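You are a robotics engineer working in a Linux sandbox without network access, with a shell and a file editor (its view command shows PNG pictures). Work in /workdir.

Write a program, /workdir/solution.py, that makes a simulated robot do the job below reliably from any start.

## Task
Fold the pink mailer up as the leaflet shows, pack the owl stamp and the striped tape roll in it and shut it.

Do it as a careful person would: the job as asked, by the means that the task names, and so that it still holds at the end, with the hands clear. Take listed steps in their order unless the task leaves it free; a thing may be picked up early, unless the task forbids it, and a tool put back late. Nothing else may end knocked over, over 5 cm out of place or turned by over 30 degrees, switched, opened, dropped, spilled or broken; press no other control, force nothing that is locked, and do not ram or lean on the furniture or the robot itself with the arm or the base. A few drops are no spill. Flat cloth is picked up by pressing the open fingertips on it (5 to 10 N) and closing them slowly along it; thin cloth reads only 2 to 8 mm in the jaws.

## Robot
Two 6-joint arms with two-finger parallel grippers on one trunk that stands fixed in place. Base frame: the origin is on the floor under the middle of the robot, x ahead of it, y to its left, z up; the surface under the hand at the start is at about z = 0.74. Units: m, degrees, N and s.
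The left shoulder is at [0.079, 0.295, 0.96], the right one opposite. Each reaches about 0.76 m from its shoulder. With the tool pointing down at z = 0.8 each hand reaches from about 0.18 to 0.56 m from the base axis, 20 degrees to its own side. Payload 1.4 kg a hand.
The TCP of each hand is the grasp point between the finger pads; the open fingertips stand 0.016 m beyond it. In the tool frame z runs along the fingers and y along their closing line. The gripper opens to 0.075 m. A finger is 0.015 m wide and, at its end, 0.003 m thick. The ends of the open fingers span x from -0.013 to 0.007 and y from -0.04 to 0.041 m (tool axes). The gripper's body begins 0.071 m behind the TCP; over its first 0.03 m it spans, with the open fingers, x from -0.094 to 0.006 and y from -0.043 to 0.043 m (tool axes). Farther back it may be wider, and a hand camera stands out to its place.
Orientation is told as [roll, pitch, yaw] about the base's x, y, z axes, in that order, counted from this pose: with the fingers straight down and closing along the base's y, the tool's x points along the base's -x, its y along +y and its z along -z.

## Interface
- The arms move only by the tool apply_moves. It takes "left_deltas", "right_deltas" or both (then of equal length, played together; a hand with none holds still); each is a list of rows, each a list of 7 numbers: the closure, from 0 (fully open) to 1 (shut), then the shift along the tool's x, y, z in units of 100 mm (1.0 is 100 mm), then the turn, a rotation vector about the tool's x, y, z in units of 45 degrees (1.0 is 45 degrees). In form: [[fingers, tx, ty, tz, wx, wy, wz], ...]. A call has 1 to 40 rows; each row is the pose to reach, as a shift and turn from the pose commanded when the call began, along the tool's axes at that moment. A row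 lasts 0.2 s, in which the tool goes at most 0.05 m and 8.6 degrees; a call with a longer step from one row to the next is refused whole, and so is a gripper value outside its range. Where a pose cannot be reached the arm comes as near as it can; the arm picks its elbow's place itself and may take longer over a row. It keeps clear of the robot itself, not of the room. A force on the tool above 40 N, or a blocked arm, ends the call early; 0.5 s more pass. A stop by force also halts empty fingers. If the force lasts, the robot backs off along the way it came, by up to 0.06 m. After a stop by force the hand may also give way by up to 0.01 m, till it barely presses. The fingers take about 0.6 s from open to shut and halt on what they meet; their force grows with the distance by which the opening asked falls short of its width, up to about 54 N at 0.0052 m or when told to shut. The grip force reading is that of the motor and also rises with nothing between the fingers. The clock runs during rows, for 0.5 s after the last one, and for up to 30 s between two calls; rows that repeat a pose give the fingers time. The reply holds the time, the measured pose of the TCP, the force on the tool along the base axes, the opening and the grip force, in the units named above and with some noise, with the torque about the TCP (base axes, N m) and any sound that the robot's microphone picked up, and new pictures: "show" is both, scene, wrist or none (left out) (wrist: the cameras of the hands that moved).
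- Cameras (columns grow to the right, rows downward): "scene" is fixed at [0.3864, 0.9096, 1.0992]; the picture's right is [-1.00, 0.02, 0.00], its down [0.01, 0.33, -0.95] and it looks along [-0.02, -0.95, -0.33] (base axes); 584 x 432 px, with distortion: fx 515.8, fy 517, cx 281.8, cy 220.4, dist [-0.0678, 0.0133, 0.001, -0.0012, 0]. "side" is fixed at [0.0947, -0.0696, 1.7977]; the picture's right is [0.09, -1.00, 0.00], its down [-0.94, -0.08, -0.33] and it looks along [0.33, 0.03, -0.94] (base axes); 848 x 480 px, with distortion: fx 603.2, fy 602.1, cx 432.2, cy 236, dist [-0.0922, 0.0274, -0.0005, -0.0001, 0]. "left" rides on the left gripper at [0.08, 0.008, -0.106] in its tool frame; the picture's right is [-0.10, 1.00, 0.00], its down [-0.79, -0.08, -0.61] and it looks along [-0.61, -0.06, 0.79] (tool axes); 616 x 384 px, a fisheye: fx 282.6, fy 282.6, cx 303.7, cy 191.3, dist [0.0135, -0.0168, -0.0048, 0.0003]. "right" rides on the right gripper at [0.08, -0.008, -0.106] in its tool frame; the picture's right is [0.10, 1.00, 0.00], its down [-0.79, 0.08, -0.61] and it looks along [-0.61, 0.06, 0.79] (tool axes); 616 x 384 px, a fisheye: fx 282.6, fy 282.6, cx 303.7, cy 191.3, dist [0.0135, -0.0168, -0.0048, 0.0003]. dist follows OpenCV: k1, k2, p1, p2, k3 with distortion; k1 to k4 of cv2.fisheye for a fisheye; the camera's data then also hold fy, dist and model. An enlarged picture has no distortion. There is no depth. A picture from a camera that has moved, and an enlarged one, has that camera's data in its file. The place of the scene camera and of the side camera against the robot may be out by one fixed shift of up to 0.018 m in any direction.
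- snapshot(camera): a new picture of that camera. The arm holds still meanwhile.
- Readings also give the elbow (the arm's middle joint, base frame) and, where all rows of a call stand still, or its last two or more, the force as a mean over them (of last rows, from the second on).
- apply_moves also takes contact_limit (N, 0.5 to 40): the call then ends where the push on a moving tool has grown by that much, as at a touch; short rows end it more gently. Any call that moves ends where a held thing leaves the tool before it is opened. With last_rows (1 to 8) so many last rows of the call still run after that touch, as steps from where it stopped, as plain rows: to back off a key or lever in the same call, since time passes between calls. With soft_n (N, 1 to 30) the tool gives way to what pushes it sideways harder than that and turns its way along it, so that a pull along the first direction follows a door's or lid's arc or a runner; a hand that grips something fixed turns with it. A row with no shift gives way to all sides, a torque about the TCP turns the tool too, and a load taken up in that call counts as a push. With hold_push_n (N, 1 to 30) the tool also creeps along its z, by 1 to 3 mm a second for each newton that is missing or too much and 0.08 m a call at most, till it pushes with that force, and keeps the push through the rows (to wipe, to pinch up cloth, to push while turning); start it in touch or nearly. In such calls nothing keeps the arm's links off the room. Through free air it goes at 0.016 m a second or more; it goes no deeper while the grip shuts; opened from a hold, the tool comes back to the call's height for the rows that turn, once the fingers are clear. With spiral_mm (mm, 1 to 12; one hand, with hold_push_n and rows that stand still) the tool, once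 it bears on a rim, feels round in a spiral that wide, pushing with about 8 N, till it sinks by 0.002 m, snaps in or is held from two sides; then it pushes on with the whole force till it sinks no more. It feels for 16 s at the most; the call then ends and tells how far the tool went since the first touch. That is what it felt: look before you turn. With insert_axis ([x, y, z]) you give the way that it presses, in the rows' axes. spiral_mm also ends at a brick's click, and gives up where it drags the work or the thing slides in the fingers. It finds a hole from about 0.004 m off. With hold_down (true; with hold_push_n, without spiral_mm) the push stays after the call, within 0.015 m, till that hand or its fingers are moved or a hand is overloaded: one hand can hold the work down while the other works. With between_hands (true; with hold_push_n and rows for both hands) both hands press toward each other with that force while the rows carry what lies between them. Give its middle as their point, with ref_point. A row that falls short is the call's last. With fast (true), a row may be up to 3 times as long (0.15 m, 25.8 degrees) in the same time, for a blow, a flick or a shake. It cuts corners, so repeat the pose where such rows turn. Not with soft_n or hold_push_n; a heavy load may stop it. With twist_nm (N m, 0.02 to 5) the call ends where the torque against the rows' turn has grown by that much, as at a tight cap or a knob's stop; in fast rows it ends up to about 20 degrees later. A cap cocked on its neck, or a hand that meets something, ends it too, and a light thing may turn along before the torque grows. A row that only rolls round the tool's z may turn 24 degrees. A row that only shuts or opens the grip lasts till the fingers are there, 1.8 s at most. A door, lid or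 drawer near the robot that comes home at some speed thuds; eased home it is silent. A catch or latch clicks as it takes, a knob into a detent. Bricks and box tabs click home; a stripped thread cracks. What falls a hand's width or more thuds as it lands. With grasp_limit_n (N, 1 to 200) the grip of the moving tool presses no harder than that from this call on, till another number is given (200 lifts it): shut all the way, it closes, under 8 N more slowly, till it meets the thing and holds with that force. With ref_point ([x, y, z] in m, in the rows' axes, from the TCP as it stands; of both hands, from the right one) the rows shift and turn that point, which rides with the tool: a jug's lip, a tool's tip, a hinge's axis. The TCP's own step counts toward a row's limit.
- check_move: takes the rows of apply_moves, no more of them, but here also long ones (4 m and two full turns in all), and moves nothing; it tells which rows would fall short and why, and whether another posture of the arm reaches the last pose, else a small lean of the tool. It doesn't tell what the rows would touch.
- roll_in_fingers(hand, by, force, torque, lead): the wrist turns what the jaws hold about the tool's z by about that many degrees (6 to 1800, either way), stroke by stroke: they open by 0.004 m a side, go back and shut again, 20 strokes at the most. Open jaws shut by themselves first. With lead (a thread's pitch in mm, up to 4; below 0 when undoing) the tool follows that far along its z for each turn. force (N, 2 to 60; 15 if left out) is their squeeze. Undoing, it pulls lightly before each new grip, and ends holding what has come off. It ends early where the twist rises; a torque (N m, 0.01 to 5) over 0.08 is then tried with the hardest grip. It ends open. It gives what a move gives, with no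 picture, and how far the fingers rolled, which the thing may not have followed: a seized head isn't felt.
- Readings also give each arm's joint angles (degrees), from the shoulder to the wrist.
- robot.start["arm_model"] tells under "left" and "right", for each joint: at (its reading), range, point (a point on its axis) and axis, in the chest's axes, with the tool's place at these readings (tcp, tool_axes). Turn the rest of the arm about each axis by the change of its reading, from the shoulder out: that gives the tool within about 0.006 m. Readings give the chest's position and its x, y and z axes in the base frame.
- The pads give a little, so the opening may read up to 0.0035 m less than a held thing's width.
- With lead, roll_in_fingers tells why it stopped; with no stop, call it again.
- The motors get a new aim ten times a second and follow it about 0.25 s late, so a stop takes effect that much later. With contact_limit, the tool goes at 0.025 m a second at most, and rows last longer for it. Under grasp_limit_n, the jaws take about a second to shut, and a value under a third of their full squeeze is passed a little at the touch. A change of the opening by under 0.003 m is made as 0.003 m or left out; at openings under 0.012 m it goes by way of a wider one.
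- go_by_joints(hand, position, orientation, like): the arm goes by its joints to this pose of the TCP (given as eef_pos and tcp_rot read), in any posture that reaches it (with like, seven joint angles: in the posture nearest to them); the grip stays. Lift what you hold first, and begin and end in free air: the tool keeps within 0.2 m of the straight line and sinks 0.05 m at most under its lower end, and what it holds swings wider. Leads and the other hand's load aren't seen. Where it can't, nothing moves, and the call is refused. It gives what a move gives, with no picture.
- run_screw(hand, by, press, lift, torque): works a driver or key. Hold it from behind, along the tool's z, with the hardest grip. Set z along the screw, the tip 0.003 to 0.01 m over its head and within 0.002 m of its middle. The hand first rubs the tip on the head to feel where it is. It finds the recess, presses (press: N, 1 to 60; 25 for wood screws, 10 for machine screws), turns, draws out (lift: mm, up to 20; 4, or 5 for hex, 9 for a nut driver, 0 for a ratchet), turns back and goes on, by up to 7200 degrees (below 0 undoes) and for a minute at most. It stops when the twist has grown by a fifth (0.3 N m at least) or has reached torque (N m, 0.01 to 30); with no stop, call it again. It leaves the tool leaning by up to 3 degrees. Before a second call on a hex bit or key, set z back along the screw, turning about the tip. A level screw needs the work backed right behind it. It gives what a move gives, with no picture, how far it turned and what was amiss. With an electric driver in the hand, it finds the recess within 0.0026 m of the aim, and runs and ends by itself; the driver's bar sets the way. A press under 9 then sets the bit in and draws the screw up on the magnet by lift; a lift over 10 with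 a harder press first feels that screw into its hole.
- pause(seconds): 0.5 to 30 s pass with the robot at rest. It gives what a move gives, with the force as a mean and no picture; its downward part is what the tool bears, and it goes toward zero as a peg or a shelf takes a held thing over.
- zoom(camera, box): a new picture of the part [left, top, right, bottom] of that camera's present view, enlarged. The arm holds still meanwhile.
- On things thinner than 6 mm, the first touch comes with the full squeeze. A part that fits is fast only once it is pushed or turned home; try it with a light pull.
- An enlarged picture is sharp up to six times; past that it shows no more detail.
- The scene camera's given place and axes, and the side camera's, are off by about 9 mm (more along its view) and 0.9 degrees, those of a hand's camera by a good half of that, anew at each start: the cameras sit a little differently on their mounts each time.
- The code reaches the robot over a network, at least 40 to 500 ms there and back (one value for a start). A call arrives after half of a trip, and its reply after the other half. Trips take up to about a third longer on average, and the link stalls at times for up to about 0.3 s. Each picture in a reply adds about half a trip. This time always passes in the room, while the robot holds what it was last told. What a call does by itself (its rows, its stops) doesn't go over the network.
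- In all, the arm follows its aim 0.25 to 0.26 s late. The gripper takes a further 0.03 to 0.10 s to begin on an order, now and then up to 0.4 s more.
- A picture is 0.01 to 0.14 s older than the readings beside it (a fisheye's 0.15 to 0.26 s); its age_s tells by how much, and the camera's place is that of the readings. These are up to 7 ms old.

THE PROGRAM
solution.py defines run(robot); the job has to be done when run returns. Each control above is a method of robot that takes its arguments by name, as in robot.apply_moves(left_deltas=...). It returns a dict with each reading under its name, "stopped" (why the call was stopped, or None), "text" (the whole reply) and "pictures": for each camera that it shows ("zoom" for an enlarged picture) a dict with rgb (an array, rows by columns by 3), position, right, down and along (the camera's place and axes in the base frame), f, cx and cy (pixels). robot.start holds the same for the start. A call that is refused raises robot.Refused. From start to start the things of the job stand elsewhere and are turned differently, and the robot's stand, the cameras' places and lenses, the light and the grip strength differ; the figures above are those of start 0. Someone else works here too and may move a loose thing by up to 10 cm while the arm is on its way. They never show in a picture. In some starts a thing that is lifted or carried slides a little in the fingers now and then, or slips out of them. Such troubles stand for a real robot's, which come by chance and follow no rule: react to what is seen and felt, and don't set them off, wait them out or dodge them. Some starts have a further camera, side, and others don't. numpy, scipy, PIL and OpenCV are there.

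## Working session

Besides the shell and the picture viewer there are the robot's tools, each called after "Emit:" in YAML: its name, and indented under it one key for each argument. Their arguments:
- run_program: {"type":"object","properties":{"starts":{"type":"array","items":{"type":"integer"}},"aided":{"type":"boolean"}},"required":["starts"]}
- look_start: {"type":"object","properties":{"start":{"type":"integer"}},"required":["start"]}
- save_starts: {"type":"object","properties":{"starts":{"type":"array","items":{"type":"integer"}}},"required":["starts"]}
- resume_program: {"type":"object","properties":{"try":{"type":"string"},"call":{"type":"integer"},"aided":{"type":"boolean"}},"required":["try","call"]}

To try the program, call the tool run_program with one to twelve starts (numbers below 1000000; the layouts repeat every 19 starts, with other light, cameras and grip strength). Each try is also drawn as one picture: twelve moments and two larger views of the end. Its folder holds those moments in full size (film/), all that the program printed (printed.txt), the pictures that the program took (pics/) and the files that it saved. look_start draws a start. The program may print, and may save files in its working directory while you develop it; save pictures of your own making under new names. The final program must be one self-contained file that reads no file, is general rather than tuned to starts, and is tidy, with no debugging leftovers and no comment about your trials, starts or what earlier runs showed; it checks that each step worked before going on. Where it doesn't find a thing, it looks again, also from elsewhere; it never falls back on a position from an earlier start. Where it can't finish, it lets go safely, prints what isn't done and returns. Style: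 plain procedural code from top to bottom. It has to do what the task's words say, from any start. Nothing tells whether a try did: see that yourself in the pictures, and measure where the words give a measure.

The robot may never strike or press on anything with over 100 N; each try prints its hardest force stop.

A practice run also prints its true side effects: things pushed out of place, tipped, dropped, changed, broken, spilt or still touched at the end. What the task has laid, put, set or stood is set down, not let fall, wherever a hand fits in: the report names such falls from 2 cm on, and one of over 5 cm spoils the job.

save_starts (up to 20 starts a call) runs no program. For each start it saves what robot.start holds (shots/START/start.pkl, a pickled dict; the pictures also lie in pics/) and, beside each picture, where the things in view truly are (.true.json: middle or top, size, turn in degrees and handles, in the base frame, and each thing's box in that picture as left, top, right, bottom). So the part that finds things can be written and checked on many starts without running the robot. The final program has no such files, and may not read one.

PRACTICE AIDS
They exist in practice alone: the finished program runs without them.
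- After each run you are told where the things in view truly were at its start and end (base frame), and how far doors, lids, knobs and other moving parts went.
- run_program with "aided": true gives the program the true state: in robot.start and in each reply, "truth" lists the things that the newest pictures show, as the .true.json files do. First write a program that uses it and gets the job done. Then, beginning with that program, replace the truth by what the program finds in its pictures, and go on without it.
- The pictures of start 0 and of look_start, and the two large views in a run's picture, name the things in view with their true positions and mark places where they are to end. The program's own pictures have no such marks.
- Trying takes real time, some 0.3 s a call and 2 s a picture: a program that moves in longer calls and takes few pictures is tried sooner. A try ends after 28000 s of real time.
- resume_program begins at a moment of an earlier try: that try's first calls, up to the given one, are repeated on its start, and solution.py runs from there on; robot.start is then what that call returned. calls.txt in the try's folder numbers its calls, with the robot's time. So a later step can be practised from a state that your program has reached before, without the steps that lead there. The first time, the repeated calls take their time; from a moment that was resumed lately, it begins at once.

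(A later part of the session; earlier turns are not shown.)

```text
start 97: the program ran to its end; ended at 1560 s after 779 calls; force stops 0; side effects: none; picture: runs/061_start97/film.png
truly, at the start (base frame, m): pink mailer middle [0.302, 0.109, 0.741], turned -70.0 degrees; owl stamp middle [0.4, -0.236, 0.753], turned 85.0 degrees; pink mailer inside top [0.306, 0.111, 0.743], turned -70.0 degrees; striped tape roll middle [0.32, -0.222, 0.753], turned -100.0 degrees; order tray middle [0.361, -0.229, 0.744], turned 80.0 degrees; pink mailer right inner wall middle [0.368, -0.068, 0.741], turned to -0.0 degrees (shut 90.0, open 0.0); pink mailer right wall top middle [0.356, -0.036, 0.741], turned to -0.0 degrees (shut 90.0, open 0.0); pink mailer back wall middle [0.38, 0.138, 0.741], turned to -0.0 degrees (shut 90.0, open 0.0); pink mailer front wall middle [0.225, 0.081, 0.741], turned to 0.0 degrees (shut 90.0, open 0.0); pink mailer right outer wall middle [0.344, -0.003, 0.741], turned to -0.0 degrees (shut 90.0, open 0.0); pink mailer left outer wall middle [0.261, 0.222, 0.741], turned to -0.0 degrees (shut 90.0, open 0.0); pink mailer right front ear middle [0.263, -0.02, 0.741], turned to -0.0 degrees (shut 90.0, open 0.0); pink mailer left back ear middle [0.342, 0.238, 0.741], turned to 0.0 degrees (shut 90.0, open 0.0); pink mailer left front ear middle [0.189, 0.182, 0.741], turned to -0.0 degrees (shut 90.0, open 0.0); pink mailer right back ear middle [0.416, 0.036, 0.741], turned to 0.0 degrees (shut 90.0, open 0.0); pink mailer left wall top middle [0.249, 0.255, 0.741], turned to -0.0 degrees (shut 90.0, open 0.0)
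truly, at the end (base frame, m): pink mailer middle [0.377, 0.123, 0.741], turned -80.0 degrees; pink mailer inside top [0.381, 0.124, 0.743], turned -80.0 degrees; striped tape roll middle [0.38, 0.148, 0.752], turned -36.0 degrees; pink mailer left wall top middle [0.363, 0.207, 0.804], turned to 92.3 degrees (shut 90.0, open 0.0); pink mailer left outer wall middle [0.362, 0.211, 0.773], turned to 89.6 degrees (shut 90.0, open 0.0); pink mailer left lid wing middle [0.366, 0.199, 0.779], turned to 92.0 degrees (shut 90.0, open 0.0); pink mailer left front ear middle [0.334, 0.202, 0.772], turned to 89.4 degrees (shut 90.0, open 0.0); pink mailer left inner wall middle [0.363, 0.204, 0.774], turned to 87.0 degrees (shut 90.0, open 0.0); pink mailer left back ear middle [0.39, 0.212, 0.771], turned to 89.5 degrees (shut 90.0, open 0.0); order tray middle [0.361, -0.229, 0.744], turned 80.0 degrees
truly, parts that move: pink mailer right inner wall turns from 90 (shut) to 0 (open) degrees: -0 at the start, -0.4 to 101.1 on the way, 87.2 at the end; pink mailer right wall top turns from 90 (shut) to 0 (open) degrees: -0 at the start, -1.1 to 96 on the way, 92.1 at the end; pink mailer back wall turns from 90 (shut) to 0 (open) degrees: -0 at the start, -0.2 to 91.2 on the way, 91.2 at the end; pink mailer front wall turns from 90 (shut) to 0 (open) degrees: 0 at the start, 0 to 147 on the way, 89.2 at the end; pink mailer right outer wall turns from 90 (shut) to 0 (open) degrees: -0 at the start, -0.6 to 90.5 on the way, 89.6 at the end; pink mailer left outer wall turns from 90 (shut) to 0 (open) degrees: -0 at the start, -0.1 to 90.5 on the way, 89.6 at the end; pink mailer right front ear turns from 90 (shut) to 0 (open) degrees: -0 at the start, -27.9 to 172 on the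 way, 89.4 at the end; pink mailer left back ear turns from 90 (shut) to 0 (open) degrees: 0 at the start, 0 to 166.3 on the way, 89.5 at the end
Trying again to lock the sides: injected
Trying again to pack the stamp and the tape: no room for the hands
END cpu159 ['shut the lid'] troubles 2

start 99: the program ran to its end; ended at 1223 s after 685 calls; force stops 0; side effects: mailer right back ear is still touched; mailer left inner is still touched; picture: runs/061_start99/film.png
truly, at the start (base frame, m): pink mailer middle [0.31, 0.173, 0.741], turned -79.0 degrees; owl stamp middle [0.464, -0.177, 0.753], turned -169.0 degrees; pink mailer inside top [0.314, 0.174, 0.743], turned -79.0 degrees; striped tape roll middle [0.473, -0.258, 0.753], turned 6.0 degrees; order tray middle [0.468, -0.217, 0.744], turned -174.0 degrees; pink mailer front wall middle [0.229, 0.157, 0.741], turned to 0.0 degrees (shut 90.0, open 0.0); pink mailer right inner wall middle [0.346, -0.012, 0.741], turned to -0.0 degrees (shut 90.0, open 0.0); pink mailer back wall middle [0.391, 0.189, 0.741], turned to -0.0 degrees (shut 90.0, open 0.0); pink mailer right front ear middle [0.251, 0.052, 0.741], turned to -0.0 degrees (shut 90.0, open 0.0); pink mailer right outer wall middle [0.333, 0.055, 0.741], turned to -0.0 degrees (shut 90.0, open 0.0); pink mailer left front ear middle [0.209, 0.263, 0.741], turned to -0.0 degrees (shut 90.0, open 0.0); pink mailer left outer wall middle [0.287, 0.291, 0.741], turned to -0.0 degrees (shut 90.0, open 0.0); pink mailer right wall top middle [0.34, 0.021, 0.741], turned to -0.0 degrees (shut 90.0, open 0.0); pink mailer right back ear middle [0.411, 0.083, 0.741], turned to 0.0 degrees (shut 90.0, open 0.0); pink mailer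 left back ear middle [0.369, 0.294, 0.741], turned to 0.0 degrees (shut 90.0, open 0.0); pink mailer left wall top middle [0.28, 0.325, 0.741], turned to -0.0 degrees (shut 90.0, open 0.0)
truly, at the end (base frame, m): pink mailer middle [0.395, 0.084, 0.741], turned -111.0 degrees; owl stamp middle [0.464, -0.177, 0.753], turned -169.0 degrees; striped tape roll middle [0.473, -0.258, 0.753], turned 6.0 degrees; pink mailer right back ear middle [0.39, -0.011, 0.772], turned to 76.6 degrees (shut 90.0, open 0.0); pink mailer left inner wall middle [0.427, 0.169, 0.811], turned to 84.3 degrees (shut 90.0, open 0.0); pink mailer right front ear middle [0.338, 0.015, 0.771], turned to 91.9 degrees (shut 90.0, open 0.0); pink mailer left wall top middle [0.437, 0.196, 0.8], turned to 21.1 degrees (shut 90.0, open 0.0); pink mailer right outer wall middle [0.352, -0.028, 0.742], turned to 0.3 degrees (shut 90.0, open 0.0); pink mailer left lid wing middle [0.48, 0.159, 0.854], turned to -1.3 degrees (shut 90.0, open 0.0); pink mailer left front ear middle [0.398, 0.174, 0.771], turned to 89.3 degrees (shut 90.0, open 0.0); pink mailer left outer wall middle [0.431, 0.181, 0.769], turned to 60.2 degrees (shut 90.0, open 0.0); pink mailer left back ear middle [0.452, 0.153, 0.772], turned to 89.6 degrees (shut 90.0, open 0.0); pink mailer right lid wing middle [0.409, -0.028, 0.854], turned to 0.1 degrees (shut 90.0, open 0.0); pink mailer right wall top middle [0.34, -0.061, 0.742], turned to -0.4 degrees (shut 90.0, open 0.0); pink mailer back wall middle [0.443, 0.066, 0.773], turned to 89.9 degrees (shut 90.0, open 0.0); pink mailer right inner wall middle [0.328, -0.092, 0.75], turned to 15.1 degrees (shut 90.0, open 0.0)
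truly, parts that move: pink mailer front wall turns from 90 (shut) to 0 (open) degrees: 0 at the start, 0 to 154.7 on the way, 91.3 at the end; pink mailer right inner wall turns from 90 (shut) to 0 (open) degrees: -0 at the start, -0.3 to 41 on the way, 15.1 at the end; pink mailer back wall turns from 90 (shut) to 0 (open) degrees: -0 at the start, -0.1 to 92.2 on the way, 89.9 at the end; pink mailer right front ear turns from 90 (shut) to 0 (open) degrees: -0 at the start, -55.5 to 172 on the way, 91.9 at the end; pink mailer right outer wall turns from 90 (shut) to 0 (open) degrees: -0 at the start, -0.2 to 1.3 on the way, 0.3 at the end; pink mailer left front ear turns from 90 (shut) to 0 (open) degrees: -0 at the start, -57.7 to 172 on the way, 89.3 at the end; pink mailer left outer wall turns from 90 (shut) to 0 (open) degrees: -0 at the start, -0.2 to 90.5 on the way, 60.2 at the end; pink mailer right wall top turns from 90 (shut) to 0 (open) degrees: -0 at the start, -0.6 to 4 on the way, -0.4 at the end
Trying again to lock the sides: injected
Trying again to lock the sides: the side has sprung open
Trying again to lock the sides: the side has sprung open
Trying again to lock the sides: the left hand is held up
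Trying again to lock the sides: the side has sprung open
Trying again to lock the sides: the side has sprung open
END cpu123 ['fold the front ears in'] troubles 6

start 100: the program ran to its end; ended at 1614 s after 922 calls; force stops 0; side effects: none; picture: runs/061_start100/film.png
truly, at the start (base frame, m): pink mailer middle [0.28, 0.142, 0.741], turned -58.0 degrees; owl stamp middle [0.267, -0.184, 0.753], turned -125.0 degrees; pink mailer inside top [0.283, 0.144, 0.743], turned -58.0 degrees; striped tape roll middle [0.331, -0.237, 0.753], turned 50.0 degrees; order tray middle [0.298, -0.21, 0.744], turned -130.0 degrees; pink mailer back wall middle [0.35, 0.186, 0.741], turned to -0.0 degrees (shut 90.0, open 0.0); pink mailer right outer wall middle [0.343, 0.04, 0.741], turned to -0.0 degrees (shut 90.0, open 0.0); pink mailer right back ear middle [0.406, 0.094, 0.741], turned to 0.0 degrees (shut 90.0, open 0.0); pink mailer front wall middle [0.21, 0.098, 0.741], turned to 0.0 degrees (shut 90.0, open 0.0); pink mailer right wall top middle [0.362, 0.011, 0.741], turned to -0.0 degrees (shut 90.0, open 0.0); pink mailer right front ear middle [0.268, 0.007, 0.741], turned to -0.0 degrees (shut 90.0, open 0.0); pink mailer right inner wall middle [0.38, -0.018, 0.741], turned to -0.0 degrees (shut 90.0, open 0.0); pink mailer lid middle [0.419, 0.229, 0.741], turned to -0.0 degrees (shut 90.0, open 0.0); pink mailer left outer wall middle [0.216, 0.243, 0.741], turned to -0.0 degrees (shut 90.0, open 0.0); pink mailer left back ear middle [0.291, 0.276, 0.741], turned to 0.0 degrees (shut 90.0, open 0.0); pink mailer right lid wing middle [0.472, 0.145, 0.741], turned to 0.0 degrees (shut 90.0, open 0.0)
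truly, at the end (base frame, m): pink mailer middle [0.325, 0.127, 0.741], turned -112.0 degrees; owl stamp middle [0.315, 0.102, 0.752], turned -23.0 degrees; pink mailer inside top [0.329, 0.126, 0.743], turned -112.0 degrees; striped tape roll middle [0.336, 0.154, 0.752], turned 117.0 degrees; pink mailer left wall top middle [0.358, 0.206, 0.805], turned to 88.9 degrees (shut 90.0, open 0.0); pink mailer left front ear middle [0.331, 0.217, 0.772], turned to 89.4 degrees (shut 90.0, open 0.0); pink mailer left outer wall middle [0.359, 0.209, 0.773], turned to 89.6 degrees (shut 90.0, open 0.0); pink mailer left lid wing middle [0.355, 0.197, 0.779], turned to 92.6 degrees (shut 90.0, open 0.0); pink mailer left inner wall middle [0.356, 0.203, 0.774], turned to 90.5 degrees (shut 90.0, open 0.0); order tray middle [0.299, -0.21, 0.744], turned -130.0 degrees
truly, parts that move: pink mailer back wall turns from 90 (shut) to 0 (open) degrees: -0 at the start, -0.2 to 91.2 on the way, 91.2 at the end; pink mailer right outer wall turns from 90 (shut) to 0 (open) degrees: -0 at the start, -0.2 to 90.5 on the way, 89.6 at the end; pink mailer right back ear turns from 90 (shut) to 0 (open) degrees: 0 at the start, 0 to 170.4 on the way, 89.5 at the end; pink mailer front wall turns from 90 (shut) to 0 (open) degrees: 0 at the start, 0 to 155 on the way, 89.2 at the end; pink mailer right wall top turns from 90 (shut) to 0 (open) degrees: -0 at the start, -0.5 to 99 on the way, 87.1 at the end; pink mailer right front ear turns from 90 (shut) to 0 (open) degrees: -0 at the start, -56.5 to 172 on the way, 89.4 at the end; pink mailer right inner wall turns from 90 (shut) to 0 (open) degrees: -0 at the start, -0 to 109.6 on the way, 92.2 at the end; pink mailer lid turns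 from 90 (shut) to 0 (open) degrees: -0 at the start, -9.7 to 91.5 on the way, 91.5 at the end
Trying again to shut the lid: the right hand is held up
END cpu216 ['shut the lid'] troubles 1

start 101: the program ran to its end; ended at 1463 s after 820 calls; force stops 0; side effects: none; picture: runs/061_start101/film.png
truly, at the start (base frame, m): pink mailer middle [0.419, 0.116, 0.741], turned -105.0 degrees; owl stamp middle [0.41, -0.171, 0.753], turned 165.0 degrees; pink mailer inside top [0.423, 0.115, 0.743], turned -105.0 degrees; striped tape roll middle [0.383, -0.249, 0.753], turned -20.0 degrees; pink mailer front wall middle [0.339, 0.137, 0.741], turned to 0.0 degrees (shut 90.0, open 0.0); pink mailer left front ear middle [0.367, 0.24, 0.741], turned to -0.0 degrees (shut 90.0, open 0.0); pink mailer left outer wall middle [0.449, 0.232, 0.741], turned to -0.0 degrees (shut 90.0, open 0.0); pink mailer right front ear middle [0.313, 0.032, 0.741], turned to -0.0 degrees (shut 90.0, open 0.0); pink mailer left wall top middle [0.458, 0.266, 0.741], turned to -0.0 degrees (shut 90.0, open 0.0); pink mailer back wall middle [0.499, 0.095, 0.741], turned to -0.0 degrees (shut 90.0, open 0.0); pink mailer right outer wall middle [0.388, 0.0, 0.741], turned to -0.0 degrees (shut 90.0, open 0.0); pink mailer left inner wall middle [0.467, 0.298, 0.741], turned to -0.0 degrees (shut 90.0, open 0.0); pink mailer left back ear middle [0.525, 0.199, 0.741], turned to 0.0 degrees (shut 90.0, open 0.0); pink mailer right wall top middle [0.38, -0.034, 0.741], turned to -0.0 degrees (shut 90.0, open 0.0); pink mailer right back ear middle [0.471, -0.009, 0.741], turned to 0.0 degrees (shut 90.0, open 0.0); pink mailer right inner wall middle [0.371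, -0.067, 0.741], turned to -0.0 degrees (shut 90.0, open 0.0)
truly, at the end (base frame, m): pink mailer middle [0.345, 0.129, 0.741], turned -68.0 degrees; owl stamp middle [0.363, 0.096, 0.752], turned -158.0 degrees; pink mailer inside top [0.349, 0.131, 0.743], turned -68.0 degrees; striped tape roll middle [0.338, 0.152, 0.752], turned 79.0 degrees; pink mailer left wall top middle [0.314, 0.209, 0.805], turned to 84.9 degrees (shut 90.0, open 0.0); pink mailer left back ear middle [0.34, 0.219, 0.771], turned to 89.5 degrees (shut 90.0, open 0.0); pink mailer left outer wall middle [0.312, 0.212, 0.773], turned to 89.6 degrees (shut 90.0, open 0.0); pink mailer left lid wing middle [0.318, 0.201, 0.779], turned to 91.9 degrees (shut 90.0, open 0.0); pink mailer left inner wall middle [0.315, 0.205, 0.774], turned to 94.5 degrees (shut 90.0, open 0.0); pink mailer left front ear middle [0.286, 0.198, 0.772], turned to 89.4 degrees (shut 90.0, open 0.0); order tray middle [0.397, -0.209, 0.744], turned 160.0 degrees
truly, parts that move: pink mailer front wall turns from 90 (shut) to 0 (open) degrees: 0 at the start, 0 to 154.5 on the way, 89.2 at the end; pink mailer left front ear turns from 90 (shut) to 0 (open) degrees: -0 at the start, -53.8 to 172 on the way, 89.4 at the end; pink mailer left outer wall turns from 90 (shut) to 0 (open) degrees: -0 at the start, -0.2 to 90.4 on the way, 89.6 at the end; pink mailer right front ear turns from 90 (shut) to 0 (open) degrees: -0 at the start, -57.2 to 172 on the way, 89.4 at the end; pink mailer left wall top turns from 90 (shut) to 0 (open) degrees: -0 at the start, -0.8 to 98.9 on the way, 84.9 at the end; pink mailer back wall turns from 90 (shut) to 0 (open) degrees: -0 at the start, -0.1 to 91.2 on the way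, 91.2 at the end; pink mailer right outer wall turns from 90 (shut) to 0 (open) degrees: -0 at the start, -0.1 to 90.5 on the way, 89.6 at the end; pink mailer left inner wall turns from 90 (shut) to 0 (open) degrees: -0 at the start, -0 to 110.3 on the way, 94.5 at the end
Trying again to shut the lid: the left hand is held up
END cpu151 ['shut the lid'] troubles 1

start 102: the program ran to its end; ended at 1974 s after 1009 calls; force stops 0; side effects: none; picture: runs/061_start102/film.png
truly, at the start (base frame, m): pink mailer middle [0.35, 0.209, 0.741], turned -52.0 degrees; owl stamp middle [0.375, -0.128, 0.753], turned -54.0 degrees; pink mailer inside top [0.354, 0.212, 0.743], turned -52.0 degrees; striped tape roll middle [0.446, -0.085, 0.753], turned 121.0 degrees; order tray middle [0.41, -0.107, 0.744], turned -59.0 degrees; pink mailer right front ear middle [0.351, 0.074, 0.741], turned to -0.0 degrees (shut 90.0, open 0.0); pink mailer front wall middle [0.285, 0.159, 0.741], turned to 0.0 degrees (shut 90.0, open 0.0); pink mailer left front ear middle [0.22, 0.245, 0.741], turned to -0.0 degrees (shut 90.0, open 0.0); pink mailer left outer wall middle [0.277, 0.305, 0.741], turned to -0.0 degrees (shut 90.0, open 0.0); pink mailer right wall top middle [0.445, 0.087, 0.741], turned to -0.0 degrees (shut 90.0, open 0.0); pink mailer left wall top middle [0.256, 0.332, 0.741], turned to -0.0 degrees (shut 90.0, open 0.0); pink mailer right inner wall middle [0.466, 0.06, 0.741], turned to -0.0 degrees (shut 90.0, open 0.0); pink mailer right outer wall middle [0.424, 0.114, 0.741], turned to -0.0 degrees (shut 90.0, open 0.0); pink mailer back wall middle [0.416, 0.26, 0.741], turned to -0.0 degrees (shut 90.0, open 0.0); pink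 mailer left back ear middle [0.349, 0.344, 0.741], turned to 0.0 degrees (shut 90.0, open 0.0); pink mailer left inner wall middle [0.235, 0.359, 0.741], turned to -0.0 degrees (shut 90.0, open 0.0)
truly, at the end (base frame, m): pink mailer middle [0.379, 0.156, 0.741], turned -128.0 degrees; owl stamp middle [0.36, 0.125, 0.752], turned -38.0 degrees; pink mailer inside top [0.382, 0.153, 0.743], turned -128.0 degrees; striped tape roll middle [0.394, 0.175, 0.752], turned 130.0 degrees; pink mailer left wall top middle [0.431, 0.223, 0.805], turned to 87.2 degrees (shut 90.0, open 0.0); pink mailer left lid wing middle [0.427, 0.214, 0.779], turned to 93.5 degrees (shut 90.0, open 0.0); pink mailer left outer wall middle [0.434, 0.225, 0.773], turned to 89.6 degrees (shut 90.0, open 0.0); pink mailer left inner wall middle [0.429, 0.22, 0.774], turned to 92.2 degrees (shut 90.0, open 0.0); pink mailer lid middle [0.379, 0.156, 0.802], turned to 91.3 degrees (shut 90.0, open 0.0); pink mailer front wall middle [0.338, 0.188, 0.773], turned to 89.2 degrees (shut 90.0, open 0.0); pink mailer tuck flap middle [0.34, 0.186, 0.772], turned to 88.3 degrees (shut 90.0, open 0.0)
truly, parts that move: pink mailer right front ear turns from 90 (shut) to 0 (open) degrees: -0 at the start, -51 to 172 on the way, 89.4 at the end; pink mailer front wall turns from 90 (shut) to 0 (open) degrees: 0 at the start, 0 to 152.8 on the way, 89.2 at the end; pink mailer left front ear turns from 90 (shut) to 0 (open) degrees: -0 at the start, -51 to 172 on the way, 89.5 at the end; pink mailer left outer wall turns from 90 (shut) to 0 (open) degrees: -0 at the start, -0.2 to 90.6 on the way, 89.6 at the end; pink mailer right wall top turns from 90 (shut) to 0 (open) degrees: -0 at the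 start, -0.4 to 98.9 on the way, 88.1 at the end; pink mailer left wall top turns from 90 (shut) to 0 (open) degrees: -0 at the start, -0.7 to 99 on the way, 87.2 at the end; pink mailer right inner wall turns from 90 (shut) to 0 (open) degrees: -0 at the start, -0 to 104.4 on the way, 91.2 at the end; pink mailer right outer wall turns from 90 (shut) to 0 (open) degrees: -0 at the start, -0.1 to 90.5 on the way, 89.6 at the end
Trying again to lock the sides: injected
END cpu235 ['shut the lid'] troubles 1

start 104: the program ran to its end; ended at 1561 s after 896 calls; force stops 0; side effects: none; picture: runs/061_start104/film.png
truly, at the start (base frame, m): pink mailer middle [0.307, 0.123, 0.741], turned -111.0 degrees; owl stamp middle [0.277, -0.211, 0.753], turned -101.0 degrees; pink mailer inside top [0.311, 0.121, 0.743], turned -111.0 degrees; striped tape roll middle [0.356, -0.234, 0.753], turned 74.0 degrees; order tray middle [0.316, -0.222, 0.744], turned -106.0 degrees; pink mailer right lid wing middle [0.423, -0.031, 0.741], turned to 0.0 degrees (shut 90.0, open 0.0); pink mailer right back ear middle [0.344, -0.007, 0.741], turned to 0.0 degrees (shut 90.0, open 0.0); pink mailer right inner wall middle [0.238, -0.053, 0.741], turned to -0.0 degrees (shut 90.0, open 0.0); pink mailer back wall middle [0.384, 0.092, 0.741], turned to -0.0 degrees (shut 90.0, open 0.0); pink mailer front wall middle [0.23, 0.153, 0.741], turned to 0.0 degrees (shut 90.0, open 0.0); pink mailer right wall top middle [0.25, -0.022, 0.741], turned to -0.0 degrees (shut 90.0, open 0.0); pink mailer left outer wall middle [0.351, 0.234, 0.741], turned to -0.0 degrees (shut 90.0, open 0.0); pink mailer right outer wall middle [0.263, 0.011, 0.741], turned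 to -0.0 degrees (shut 90.0, open 0.0); pink mailer left back ear middle [0.422, 0.193, 0.741], turned to 0.0 degrees (shut 90.0, open 0.0); pink mailer left front ear middle [0.27, 0.252, 0.741], turned to -0.0 degrees (shut 90.0, open 0.0); pink mailer left wall top middle [0.363, 0.267, 0.741], turned to -0.0 degrees (shut 90.0, open 0.0)
truly, at the end (base frame, m): pink mailer middle [0.382, 0.118, 0.741], turned -72.0 degrees; owl stamp middle [0.392, 0.09, 0.752], turned 19.0 degrees; striped tape roll middle [0.373, 0.138, 0.752], turned 157.0 degrees; pink mailer left wall top middle [0.355, 0.199, 0.805], turned to 85.0 degrees (shut 90.0, open 0.0); pink mailer left outer wall middle [0.354, 0.203, 0.773], turned to 89.6 degrees (shut 90.0, open 0.0); pink mailer left lid wing middle [0.36, 0.191, 0.779], turned to 92.0 degrees (shut 90.0, open 0.0); pink mailer left inner wall middle [0.357, 0.196, 0.774], turned to 94.3 degrees (shut 90.0, open 0.0); order tray middle [0.316, -0.222, 0.744], turned -106.0 degrees
truly, parts that move: pink mailer right lid wing turns from 90 (shut) to 0 (open) degrees: 0 at the start, 0 to 172 on the way, 92 at the end; pink mailer right back ear turns from 90 (shut) to 0 (open) degrees: 0 at the start, 0 to 167.7 on the way, 89.5 at the end; pink mailer right inner wall turns from 90 (shut) to 0 (open) degrees: -0 at the start, -0.5 to 109.8 on the way, 87.2 at the end; pink mailer back wall turns from 90 (shut) to 0 (open) degrees: -0 at the start, -0.1 to 91.2 on the way, 91.2 at the end; pink mailer front wall turns from 90 (shut) to 0 (open) degrees: 0 at the start, 0 to 147.2 on the way, 89.2 at the end; pink mailer right wall top turns from 90 (shut) to 0 (open) degrees: -0 at the start, -0.6 to 98.1 on the way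, 92.1 at the end; pink mailer left outer wall turns from 90 (shut) to 0 (open) degrees: -0 at the start, -0.2 to 90.4 on the way, 89.6 at the end; pink mailer right outer wall turns from 90 (shut) to 0 (open) degrees: -0 at the start, -0.2 to 90.5 on the way, 89.6 at the end
Trying again to lock the sides: injected
END cpu257 ['shut the lid'] troubles 1

start 106: the program ran to its end; ended at 1709 s after 883 calls; force stops 0; side effects: none; picture: runs/061_start106/film.png
truly, at the start (base frame, m): pink mailer middle [0.326, 0.053, 0.741], turned -104.0 degrees; owl stamp middle [0.543, -0.182, 0.753], turned 129.0 degrees; pink mailer inside top [0.33, 0.052, 0.743], turned -104.0 degrees; striped tape roll middle [0.475, -0.227, 0.753], turned -56.0 degrees; pink mailer front wall middle [0.246, 0.073, 0.741], turned to 0.0 degrees (shut 90.0, open 0.0); pink mailer left outer wall middle [0.356, 0.169, 0.741], turned to -0.0 degrees (shut 90.0, open 0.0); pink mailer left front ear middle [0.274, 0.177, 0.741], turned to -0.0 degrees (shut 90.0, open 0.0); pink mailer back wall middle [0.406, 0.032, 0.741], turned to -0.0 degrees (shut 90.0, open 0.0); pink mailer left back ear middle [0.431, 0.137, 0.741], turned to 0.0 degrees (shut 90.0, open 0.0); pink mailer left wall top middle [0.364, 0.203, 0.741], turned to -0.0 degrees (shut 90.0, open 0.0); pink mailer left inner wall middle [0.373, 0.236, 0.741], turned to -0.0 degrees (shut 90.0, open 0.0); pink mailer right outer wall middle [0.296, -0.063, 0.741], turned to -0.0 degrees (shut 90.0, open 0.0); pink mailer right front ear middle [0.22, -0.031, 0.741], turned to -0.0 degrees (shut 90.0, open 0.0); pink mailer right back ear middle [0.378, -0.072, 0.741], turned to 0.0 degrees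 (shut 90.0, open 0.0); pink mailer lid middle [0.485, 0.012, 0.741], turned to -0.0 degrees (shut 90.0, open 0.0); pink mailer left lid wing middle [0.51, 0.109, 0.741], turned to 0.0 degrees (shut 90.0, open 0.0)
truly, at the end (base frame, m): pink mailer middle [0.331, 0.108, 0.741], turned -70.0 degrees; owl stamp middle [0.342, 0.074, 0.752], turned -160.0 degrees; pink mailer inside top [0.335, 0.11, 0.743], turned -70.0 degrees; striped tape roll middle [0.321, 0.134, 0.752], turned 51.0 degrees; pink mailer left wall top middle [0.302, 0.189, 0.805], turned to 89.5 degrees (shut 90.0, open 0.0); pink mailer left outer wall middle [0.301, 0.192, 0.773], turned to 89.6 degrees (shut 90.0, open 0.0); pink mailer left lid wing middle [0.307, 0.18, 0.779], turned to 92.9 degrees (shut 90.0, open 0.0); pink mailer left inner wall middle [0.303, 0.185, 0.774], turned to 89.8 degrees (shut 90.0, open 0.0)
truly, parts that move: pink mailer front wall turns from 90 (shut) to 0 (open) degrees: 0 at the start, 0 to 153.9 on the way, 89.2 at the end; pink mailer left outer wall turns from 90 (shut) to 0 (open) degrees: -0 at the start, -0.2 to 90.5 on the way, 89.6 at the end; pink mailer left front ear turns from 90 (shut) to 0 (open) degrees: -0 at the start, -55 to 172 on the way, 89.4 at the end; pink mailer back wall turns from 90 (shut) to 0 (open) degrees: -0 at the start, -0.1 to 91.2 on the way, 91.2 at the end; pink mailer left back ear turns from 90 (shut) to 0 (open) degrees: 0 at the start, 0 to 164.1 on the way, 89.5 at the end; pink mailer left wall top turns from 90 (shut) to 0 (open) degrees: -0 at the start, -0.7 to 99 on the way, 89.5 at the end; pink mailer left inner wall turns from 90 (shut) to 0 (open) degrees: -0 at the start, -0.5 to 110.1 on the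 way, 89.8 at the end; pink mailer right outer wall turns from 90 (shut) to 0 (open) degrees: -0 at the start, -0.2 to 90.5 on the way, 89.6 at the end
Trying again to lock the sides: injected
Trying again to shut the lid: the left hand is held up
END cpu201 ['shut the lid'] troubles 2

start 107: the program ran to its end; ended at 1690 s after 900 calls; force stops 0; side effects: none; picture: runs/061_start107/film.png
truly, at the start (base frame, m): pink mailer middle [0.329, 0.221, 0.741], turned -109.0 degrees; owl stamp middle [0.546, -0.062, 0.753], turned 155.0 degrees; pink mailer inside top [0.333, 0.22, 0.743], turned -109.0 degrees; striped tape roll middle [0.505, -0.133, 0.753], turned -30.0 degrees; pink mailer right inner wall middle [0.267, 0.043, 0.741], turned to -0.0 degrees (shut 90.0, open 0.0); pink mailer right wall top middle [0.278, 0.075, 0.741], turned to -0.0 degrees (shut 90.0, open 0.0); pink mailer right outer wall middle [0.289, 0.108, 0.741], turned to -0.0 degrees (shut 90.0, open 0.0); pink mailer right back ear middle [0.37, 0.093, 0.741], turned to 0.0 degrees (shut 90.0, open 0.0); pink mailer front wall middle [0.251, 0.249, 0.741], turned to 0.0 degrees (shut 90.0, open 0.0); pink mailer back wall middle [0.408, 0.194, 0.741], turned to -0.0 degrees (shut 90.0, open 0.0); pink mailer left outer wall middle [0.369, 0.335, 0.741], turned to -0.0 degrees (shut 90.0, open 0.0); pink mailer left front ear middle [0.288, 0.35, 0.741], turned to -0.0 degrees (shut 90.0, open 0.0); pink mailer right front ear middle [0.217, 0.147, 0.741], turned to -0.0 degrees (shut 90.0, open 0.0); pink mailer left back ear middle [0.442, 0.296, 0.741], turned to 0.0 degrees (shut 90.0, open 0.0); pink mailer right lid wing middle [0.451, 0.072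, 0.741], turned to 0.0 degrees (shut 90.0, open 0.0); pink mailer left wall top middle [0.381, 0.367, 0.741], turned to -0.0 degrees (shut 90.0, open 0.0)
truly, at the end (base frame, m): pink mailer middle [0.383, 0.108, 0.741], turned -116.0 degrees; owl stamp middle [0.364, 0.068, 0.752], turned 154.0 degrees; striped tape roll middle [0.388, 0.128, 0.752], turned -3.0 degrees; pink mailer left wall top middle [0.421, 0.184, 0.804], turned to 90.6 degrees (shut 90.0, open 0.0); pink mailer left front ear middle [0.395, 0.197, 0.772], turned to 89.4 degrees (shut 90.0, open 0.0); pink mailer left outer wall middle [0.423, 0.187, 0.773], turned to 89.6 degrees (shut 90.0, open 0.0); pink mailer left lid wing middle [0.418, 0.175, 0.779], turned to 94.0 degrees (shut 90.0, open 0.0); pink mailer left inner wall middle [0.42, 0.181, 0.774], turned to 88.7 degrees (shut 90.0, open 0.0)
truly, parts that move: pink mailer right inner wall turns from 90 (shut) to 0 (open) degrees: -0 at the start, -0.5 to 112.4 on the way, 86.4 at the end; pink mailer right wall top turns from 90 (shut) to 0 (open) degrees: -0 at the start, -0.7 to 98.4 on the way, 92.9 at the end; pink mailer right outer wall turns from 90 (shut) to 0 (open) degrees: -0 at the start, -0.2 to 90.5 on the way, 89.6 at the end; pink mailer right back ear turns from 90 (shut) to 0 (open) degrees: 0 at the start, 0 to 169.7 on the way, 89.5 at the end; pink mailer front wall turns from 90 (shut) to 0 (open) degrees: 0 at the start, 0 to 147.4 on the way, 89.2 at the end; pink mailer back wall turns from 90 (shut) to 0 (open) degrees: -0 at the start, -0.1 to 91.2 on the way, 91.2 at the end; pink mailer left outer wall turns from 90 (shut) to 0 (open) degrees: -0 at the start, -0.2 to 90.5 on the way, 89.6 at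 the end; pink mailer left front ear turns from 90 (shut) to 0 (open) degrees: -0 at the start, -29.5 to 172 on the way, 89.4 at the end
Trying again to lock the sides: injected
END cpu188 ['shut the lid'] troubles 1

start 109: the program ran to its end; ended at 1478 s after 833 calls; force stops 0; side effects: none; picture: runs/061_start109/film.png
truly, at the start (base frame, m): pink mailer middle [0.441, 0.222, 0.741], turned -114.0 degrees; owl stamp middle [0.562, -0.187, 0.753], turned 65.0 degrees; pink mailer inside top [0.445, 0.22, 0.743], turned -114.0 degrees; striped tape roll middle [0.491, -0.146, 0.753], turned -120.0 degrees; pink mailer right front ear middle [0.324, 0.156, 0.741], turned to -0.0 degrees (shut 90.0, open 0.0); pink mailer right outer wall middle [0.393, 0.112, 0.741], turned to -0.0 degrees (shut 90.0, open 0.0); pink mailer right wall top middle [0.379, 0.08, 0.741], turned to -0.0 degrees (shut 90.0, open 0.0); pink mailer right inner wall middle [0.366, 0.048, 0.741], turned to -0.0 degrees (shut 90.0, open 0.0); pink mailer front wall middle [0.365, 0.255, 0.741], turned to 0.0 degrees (shut 90.0, open 0.0); pink mailer right back ear middle [0.473, 0.09, 0.741], turned to 0.0 degrees (shut 90.0, open 0.0); pink mailer back wall middle [0.517, 0.188, 0.741], turned to -0.0 degrees (shut 90.0, open 0.0); pink mailer left front ear middle [0.409, 0.353, 0.741], turned to -0.0 degrees (shut 90.0, open 0.0); pink mailer left outer wall middle [0.489, 0.332, 0.741], turned to -0.0 degrees (shut 90.0, open 0.0); pink mailer right lid wing middle [0.552, 0.064, 0.741], turned to 0.0 degrees (shut 90.0, open 0.0); pink mailer lid middle [0.592, 0.156, 0.741], turned to -0.0 degrees (shut 90.0, open 0.0); pink mailer left back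 ear middle [0.559, 0.288, 0.741], turned to 0.0 degrees (shut 90.0, open 0.0)
truly, at the end (base frame, m): pink mailer middle [0.394, 0.083, 0.741], turned -65.0 degrees; owl stamp middle [0.41, 0.052, 0.752], turned -156.0 degrees; striped tape roll middle [0.383, 0.102, 0.752], turned -20.0 degrees; pink mailer left wall top middle [0.358, 0.16, 0.805], turned to 84.6 degrees (shut 90.0, open 0.0)
truly, parts that move: pink mailer right front ear turns from 90 (shut) to 0 (open) degrees: -0 at the start, -23.6 to 172 on the way, 89.4 at the end; pink mailer right outer wall turns from 90 (shut) to 0 (open) degrees: -0 at the start, -0.2 to 90.4 on the way, 89.6 at the end; pink mailer right wall top turns from 90 (shut) to 0 (open) degrees: -0 at the start, -0.6 to 98.1 on the way, 86.2 at the end; pink mailer right inner wall turns from 90 (shut) to 0 (open) degrees: -0 at the start, -0 to 110.4 on the way, 93.1 at the end; pink mailer front wall turns from 90 (shut) to 0 (open) degrees: 0 at the start, 0 to 144.9 on the way, 89.2 at the end; pink mailer right back ear turns from 90 (shut) to 0 (open) degrees: 0 at the start, 0 to 166.4 on the way, 89.5 at the end; pink mailer back wall turns from 90 (shut) to 0 (open) degrees: -0 at the start, -0.2 to 91.2 on the way, 91.2 at the end; pink mailer left front ear turns from 90 (shut) to 0 (open) degrees: -0 at the start, -23.6 to 172 on the way, 89.5 at the end
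Trying again to lock the sides: injected
END cpu135 ['shut the lid'] troubles 1
```

```bash
cd /workdir; ls runs | tail -5; ls runs/061* -d; for d in runs/061_start*; do echo $d; tail -1 $d/log.txt | cut -c1-400; done; python3 dev/rolls.py 061
```

```text
061_start93
061_start94
061_start96
061_start97
061_start99
runs/061_start100
runs/061_start101
runs/061_start102
runs/061_start104
runs/061_start106
runs/061_start107
runs/061_start109
runs/061_start93
runs/061_start94
runs/061_start96
runs/061_start97
runs/061_start99
runs/061_start100
922 MARK end t1614 box 325,127,-112,0 fw=89.2 bw=91.2 l=91.5 tf=88.1 lfe=89.4 lbe=89.4 low=89.6 lwt=88.9 liw=90.5 llw=92.6 rfe=89.4 rbe=89.5 row=89.6 rwt=87.1 riw=92.2 rlw=92
runs/061_start101
820 MARK end t1463 box 345,129,-68,0 fw=89.2 bw=91.2 l=91.4 tf=88.1 lfe=89.4 lbe=89.5 low=89.6 lwt=84.9 liw=94.5 llw=91.9 rfe=89.4 rbe=89.4 row=89.6 rwt=89.3 riw=90.1 rlw=91.7
runs/061_start102
1009 MARK end t1974 box 379,156,-128,0 fw=89.2 bw=91.2 l=91.3 tf=88.3 lfe=89.5 lbe=89.4 low=89.6 lwt=87.2 liw=92.2 llw=93.5 rfe=89.4 rbe=89.5 row=89.6 rwt=88.1 riw=91.2 rlw=94.6
runs/061_start104
896 MARK end t1561 box 382,118,-72,0 fw=89.2 bw=91.2 l=91.4 tf=88.1 lfe=89.4 lbe=89.5 low=89.6 lwt=85 liw=94.3 llw=92 rfe=89.4 rbe=89.5 row=89.6 rwt=92.1 riw=87.2 rlw=92
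runs/061_start106
883 MARK end t1708 box 331,108,-70,0 fw=89.2 bw=91.2 l=91.5 tf=88.1 lfe=89.4 lbe=89.5 low=89.6 lwt=89.5 liw=89.8 llw=92.9 rfe=89.4 rbe=89.5 row=89.6 rwt=85 riw=94.4 rlw=92.2
runs/061_start107
900 MARK end t1690 box 383,108,-116,0 fw=89.2 bw=91.2 l=91.5 tf=88.1 lfe=89.4 lbe=89.4 low=89.6 lwt=90.6 liw=88.7 llw=94 rfe=89.4 rbe=89.5 row=89.6 rwt=92.9 riw=86.4 rlw=92.4
runs/061_start109
833 MARK end t1478 box 394,83,-65,0 fw=89.2 bw=91.2 l=91.5 tf=88.1 lfe=89.5 lbe=89.5 low=89.6 lwt=84.6 liw=94.7 llw=92.3 rfe=89.4 rbe=89.5 row=89.6 rwt=86.2 riw=93.1 rlw=92.3
runs/061_start93
941 MARK end t1824 box 367,143,-127,0 fw=89.2 bw=91.2 l=91.5 tf=88.1 lfe=89.5 lbe=89.5 low=89.6 lwt=82.1 liw=97.2 llw=92.9 rfe=89.4 rbe=89.5 row=89.6 rwt=88.2 riw=91.1 rlw=92.4
runs/061_start94
836 MARK end t1628 box 392,68,-63,0 fw=89.2 bw=91.2 l=91.5 tf=88.1 lfe=89.4 lbe=89.5 low=89.6 lwt=89.7 liw=89.7 llw=91.9 rfe=89.4 rbe=89.4 row=89.6 rwt=89.5 riw=89.8 rlw=93.1
runs/061_start96
885 MARK end t1502 box 447,127,-108,0 fw=90.6 bw=89.6 lfe=89.3 lbe=88.4 low=51.8 lwt=18.5 liw=79 rfe=90 rbe=89.5 row=89.6 rwt=93.2 riw=87.2
runs/061_start97
779 MARK end t1560 box 377,123,-80,0 fw=89.2 bw=91.2 l=91.5 tf=88.1 lfe=89.4 lbe=89.5 low=89.6 lwt=92.3 liw=87 llw=92 rfe=89.4 rbe=89.5 row=89.6 rwt=92.1 riw=87.2 rlw=93.9
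runs/061_start99
685 MARK end t1222 box 395,84,-111,0 fw=91.3 bw=89.9 l=-1.4 lfe=89.3 lbe=89.6 low=60.2 lwt=21.1 liw=84.3 llw=-1.3 rfe=91.9 rbe=76.6 riw=15.1
1_100 l l 0.005 35 30 | rightbe 0.093 -1 28 88 88 | 91 88 91 86 0 0 18 | n41 iw47 top12 ow90 C ok
1_100 r r 0.005 35 30 | fw -0.02 1 -45 10 88 | 91 89 92 89 0 0 16 | n41 iw44 top13 ow90 C ok
1_101 r r 0.005 35 30 | leftbe 0.093 -1 28 88 88 | 93 88 94 75 0 0 17 | n42 iw52 top15 ow87 C ok
1_101 l l 0.005 35 30 | rightow 0.02 1 -60 10 | 91 88 91 88 0 0 17 | n41 iw42 top12 ow86 C ok
1_102 l l 0.005 35 30 | rightbe 0.093 -1 28 88 88 | 92 88 96 88 0 0 17 | n42 iw40 top12 ow90 C ok
1_102 r r 0.005 35 45 | leftow 0.02 -1 60 10 | 91 89 93 89 0 0 16 | n30 iw37 top11 ow83  injected
1_102 r r 0.005 35 30 | fw -0.02 1 -45 10 88 | 91 89 89 90 51 52 23 | n28 iw50 top89 ow89 C ok
1_104 r r 0.005 35 30 | leftbe 0.093 -1 28 88 88 | 88 88 92 88 0 0 16 | n40 iw43 top12 ow88 C ok
1_104 l l 0.005 35 30 | fw 0.02 -1 45 10 88 | 89 88 91 88 0 -1 14 | n9  injected
1_104 l l 0.005 35 45 | fw 0.045 -1 30 10 88 | 91 88 91 88 23 0 22 | n40 iw36 top8 ow90 C ok
1_106 l l 0 30 30 | rightbe 0.093 -1 28 88 88 | 93 88 93 88 0 0 18 | n44 iw41 top12 ow90 C ok
1_106 r r 0.005 35 30 | fw -0.02 1 -45 10 88 | 90 89 93 88 0 0 16 | n9  injected
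1_106 r r 0.005 35 45 | leftow 0.02 -1 60 10 | 89 89 93 88 28 1 20 | n40 iw28 top9 ow90 C ok
1_107 l l 0.005 35 30 | rightbe 0.093 -1 28 88 88 | 88 87 92 91 0 0 15 | n39 iw40 top12 ow89 C ok
1_107 r r 0.005 35 30 | leftow 0.02 -1 60 10 | 88 88 92 88 0 0 17 | n30 iw44 top13 ow90  injected
1_107 r r 0.005 35 45 | fw -0.02 1 -60 10 88 | 91 88 91 90 51 52 21 | n30 iw41 top93 ow90 C ok
1_109 l l 0.005 35 30 | rightbe 0.086 -1 36 76 88 | 85 86 92 88 0 0 16 | n41 iw40 top11 ow88 C ok
1_109 r r 0.005 35 30 | fw -0.02 1 -60 10 88 | 88 88 88 78 0 0 16 | n9  injected
1_109 r r 0.005 35 45 | leftow 0.02 -1 60 10 | 89 88 88 86 27 1 19 | n42 iw27 top8 ow81 C ok
61_93 r r 0.005 35 30 | leftbe 0.093 -1 28 88 88 | 84 88 93 95 0 0 15 | n42 iw43 top13 ow89 C ok
61_93 l l 0.005 35 30 | fw 0.02 -1 45 10 88 | 89 89 93 86 0 0 16 | n30 iw40 top12 ow90  injected
61_93 l l 0.005 35 45 | rightow 0.02 1 -60 10 | 89 89 91 90 51 51 19 | n28 iw70 top84 ow90 C ok
61_94 l l 0 30 30 | rightbe 0.093 -1 28 88 88 | 92 87 93 88 0 0 17 | n39 iw42 top12 ow90 C ok
61_94 r r 0.005 35 30 | fw -0.02 1 -45 10 88 | 90 89 94 89 0 0 17 | n43 iw43 top12 ow90 C ok
61_96 r r 0.005 35 30 | leftbe 0.093 -1 28 88 88 | 85 87 94 92 0 0 16 | n41 iw42 top13 ow90 C ok
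61_96 l l 0.005 35 30 | fw 0.02 -1 60 10 88 | 89 88 92 88 0 0 16 | n44 iw41 top12 ow85 C the tab has not clicked
61_96 l l 0.005 35 45 | fw 0.045 -1 45 10 88 | 88 88 88 88 90 52 65 | n19  the left hand is held up
61_96 l l 0.005 35 30 | rightow 0.02 1 -60 10 | 90 88 92 88 50 7 76 | n28 iw119 top28 ow89  the side has sprung open
61_96 l l 0.005 35 45 | rightow -0.02 1 -60 10 | 90 90 89 88 51 20 76 | n28 iw129 top33 ow88  the side has sprung open
61_96 l l 0 30 30 | rightow -0.02 -1 -30 10 | 91 90 89 88 50 20 76 | n30 iw136 top30 ow90  the side has sprung open
61_96 l l 0 30 45 | rightow -0.02 -1 -30 10 | 91 90 89 88 50 19 79 | n30 iw130 top30 ow89  the side has sprung open
61_97 l l 0.005 35 30 | rightbe 0.093 -1 28 88 88 | 86 87 92 90 0 0 16 | n39 iw40 top11 ow90 C ok
61_97 r r 0.005 35 30 | leftow 0.02 -1 60 10 | 89 88 93 90 0 0 18 | n30 iw40 top10 ow88  injected
61_97 r r 0.005 35 45 | fw -0.02 1 -60 10 88 | 91 88 92 92 51 51 20 | n25 iw54 top82 ow90 C ok
61_99 l l 0.005 35 30 | rightbe 0.093 -1 20 88 88 | 88 87 91 88 0 0 17 | n30 iw40 top12 ow90  injected
61_99 l l 0.005 35 45 | rightbe 0.086 -1 28 76 88 | 88 87 91 90 51 50 20 | n31 iw116 top83 ow90  the side has sprung open
61_99 l l 0.005 35 30 | rightbe 0.093 -1 28 76 88 | 88 88 89 89 51 20 68 | n29 iw135 top33 ow88  the side has sprung open
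61_99 l l 0.005 35 45 | rightbe 0.086 -1 36 76 88 | 91 89 89 89 51 19 76 | n19  the left hand is held up
61_99 l l 0 30 30 | rightbe 0.093 -1 36 76 88 | 92 88 91 90 51 15 76 | n29 iw139 top27 ow88  the side has sprung open
61_99 l l 0.005 35 30 | rightbe 0.093 -1 28 76 88 | 91 88 89 89 52 20 79 | n28 iw140 top28 ow88  the side has sprung open
```

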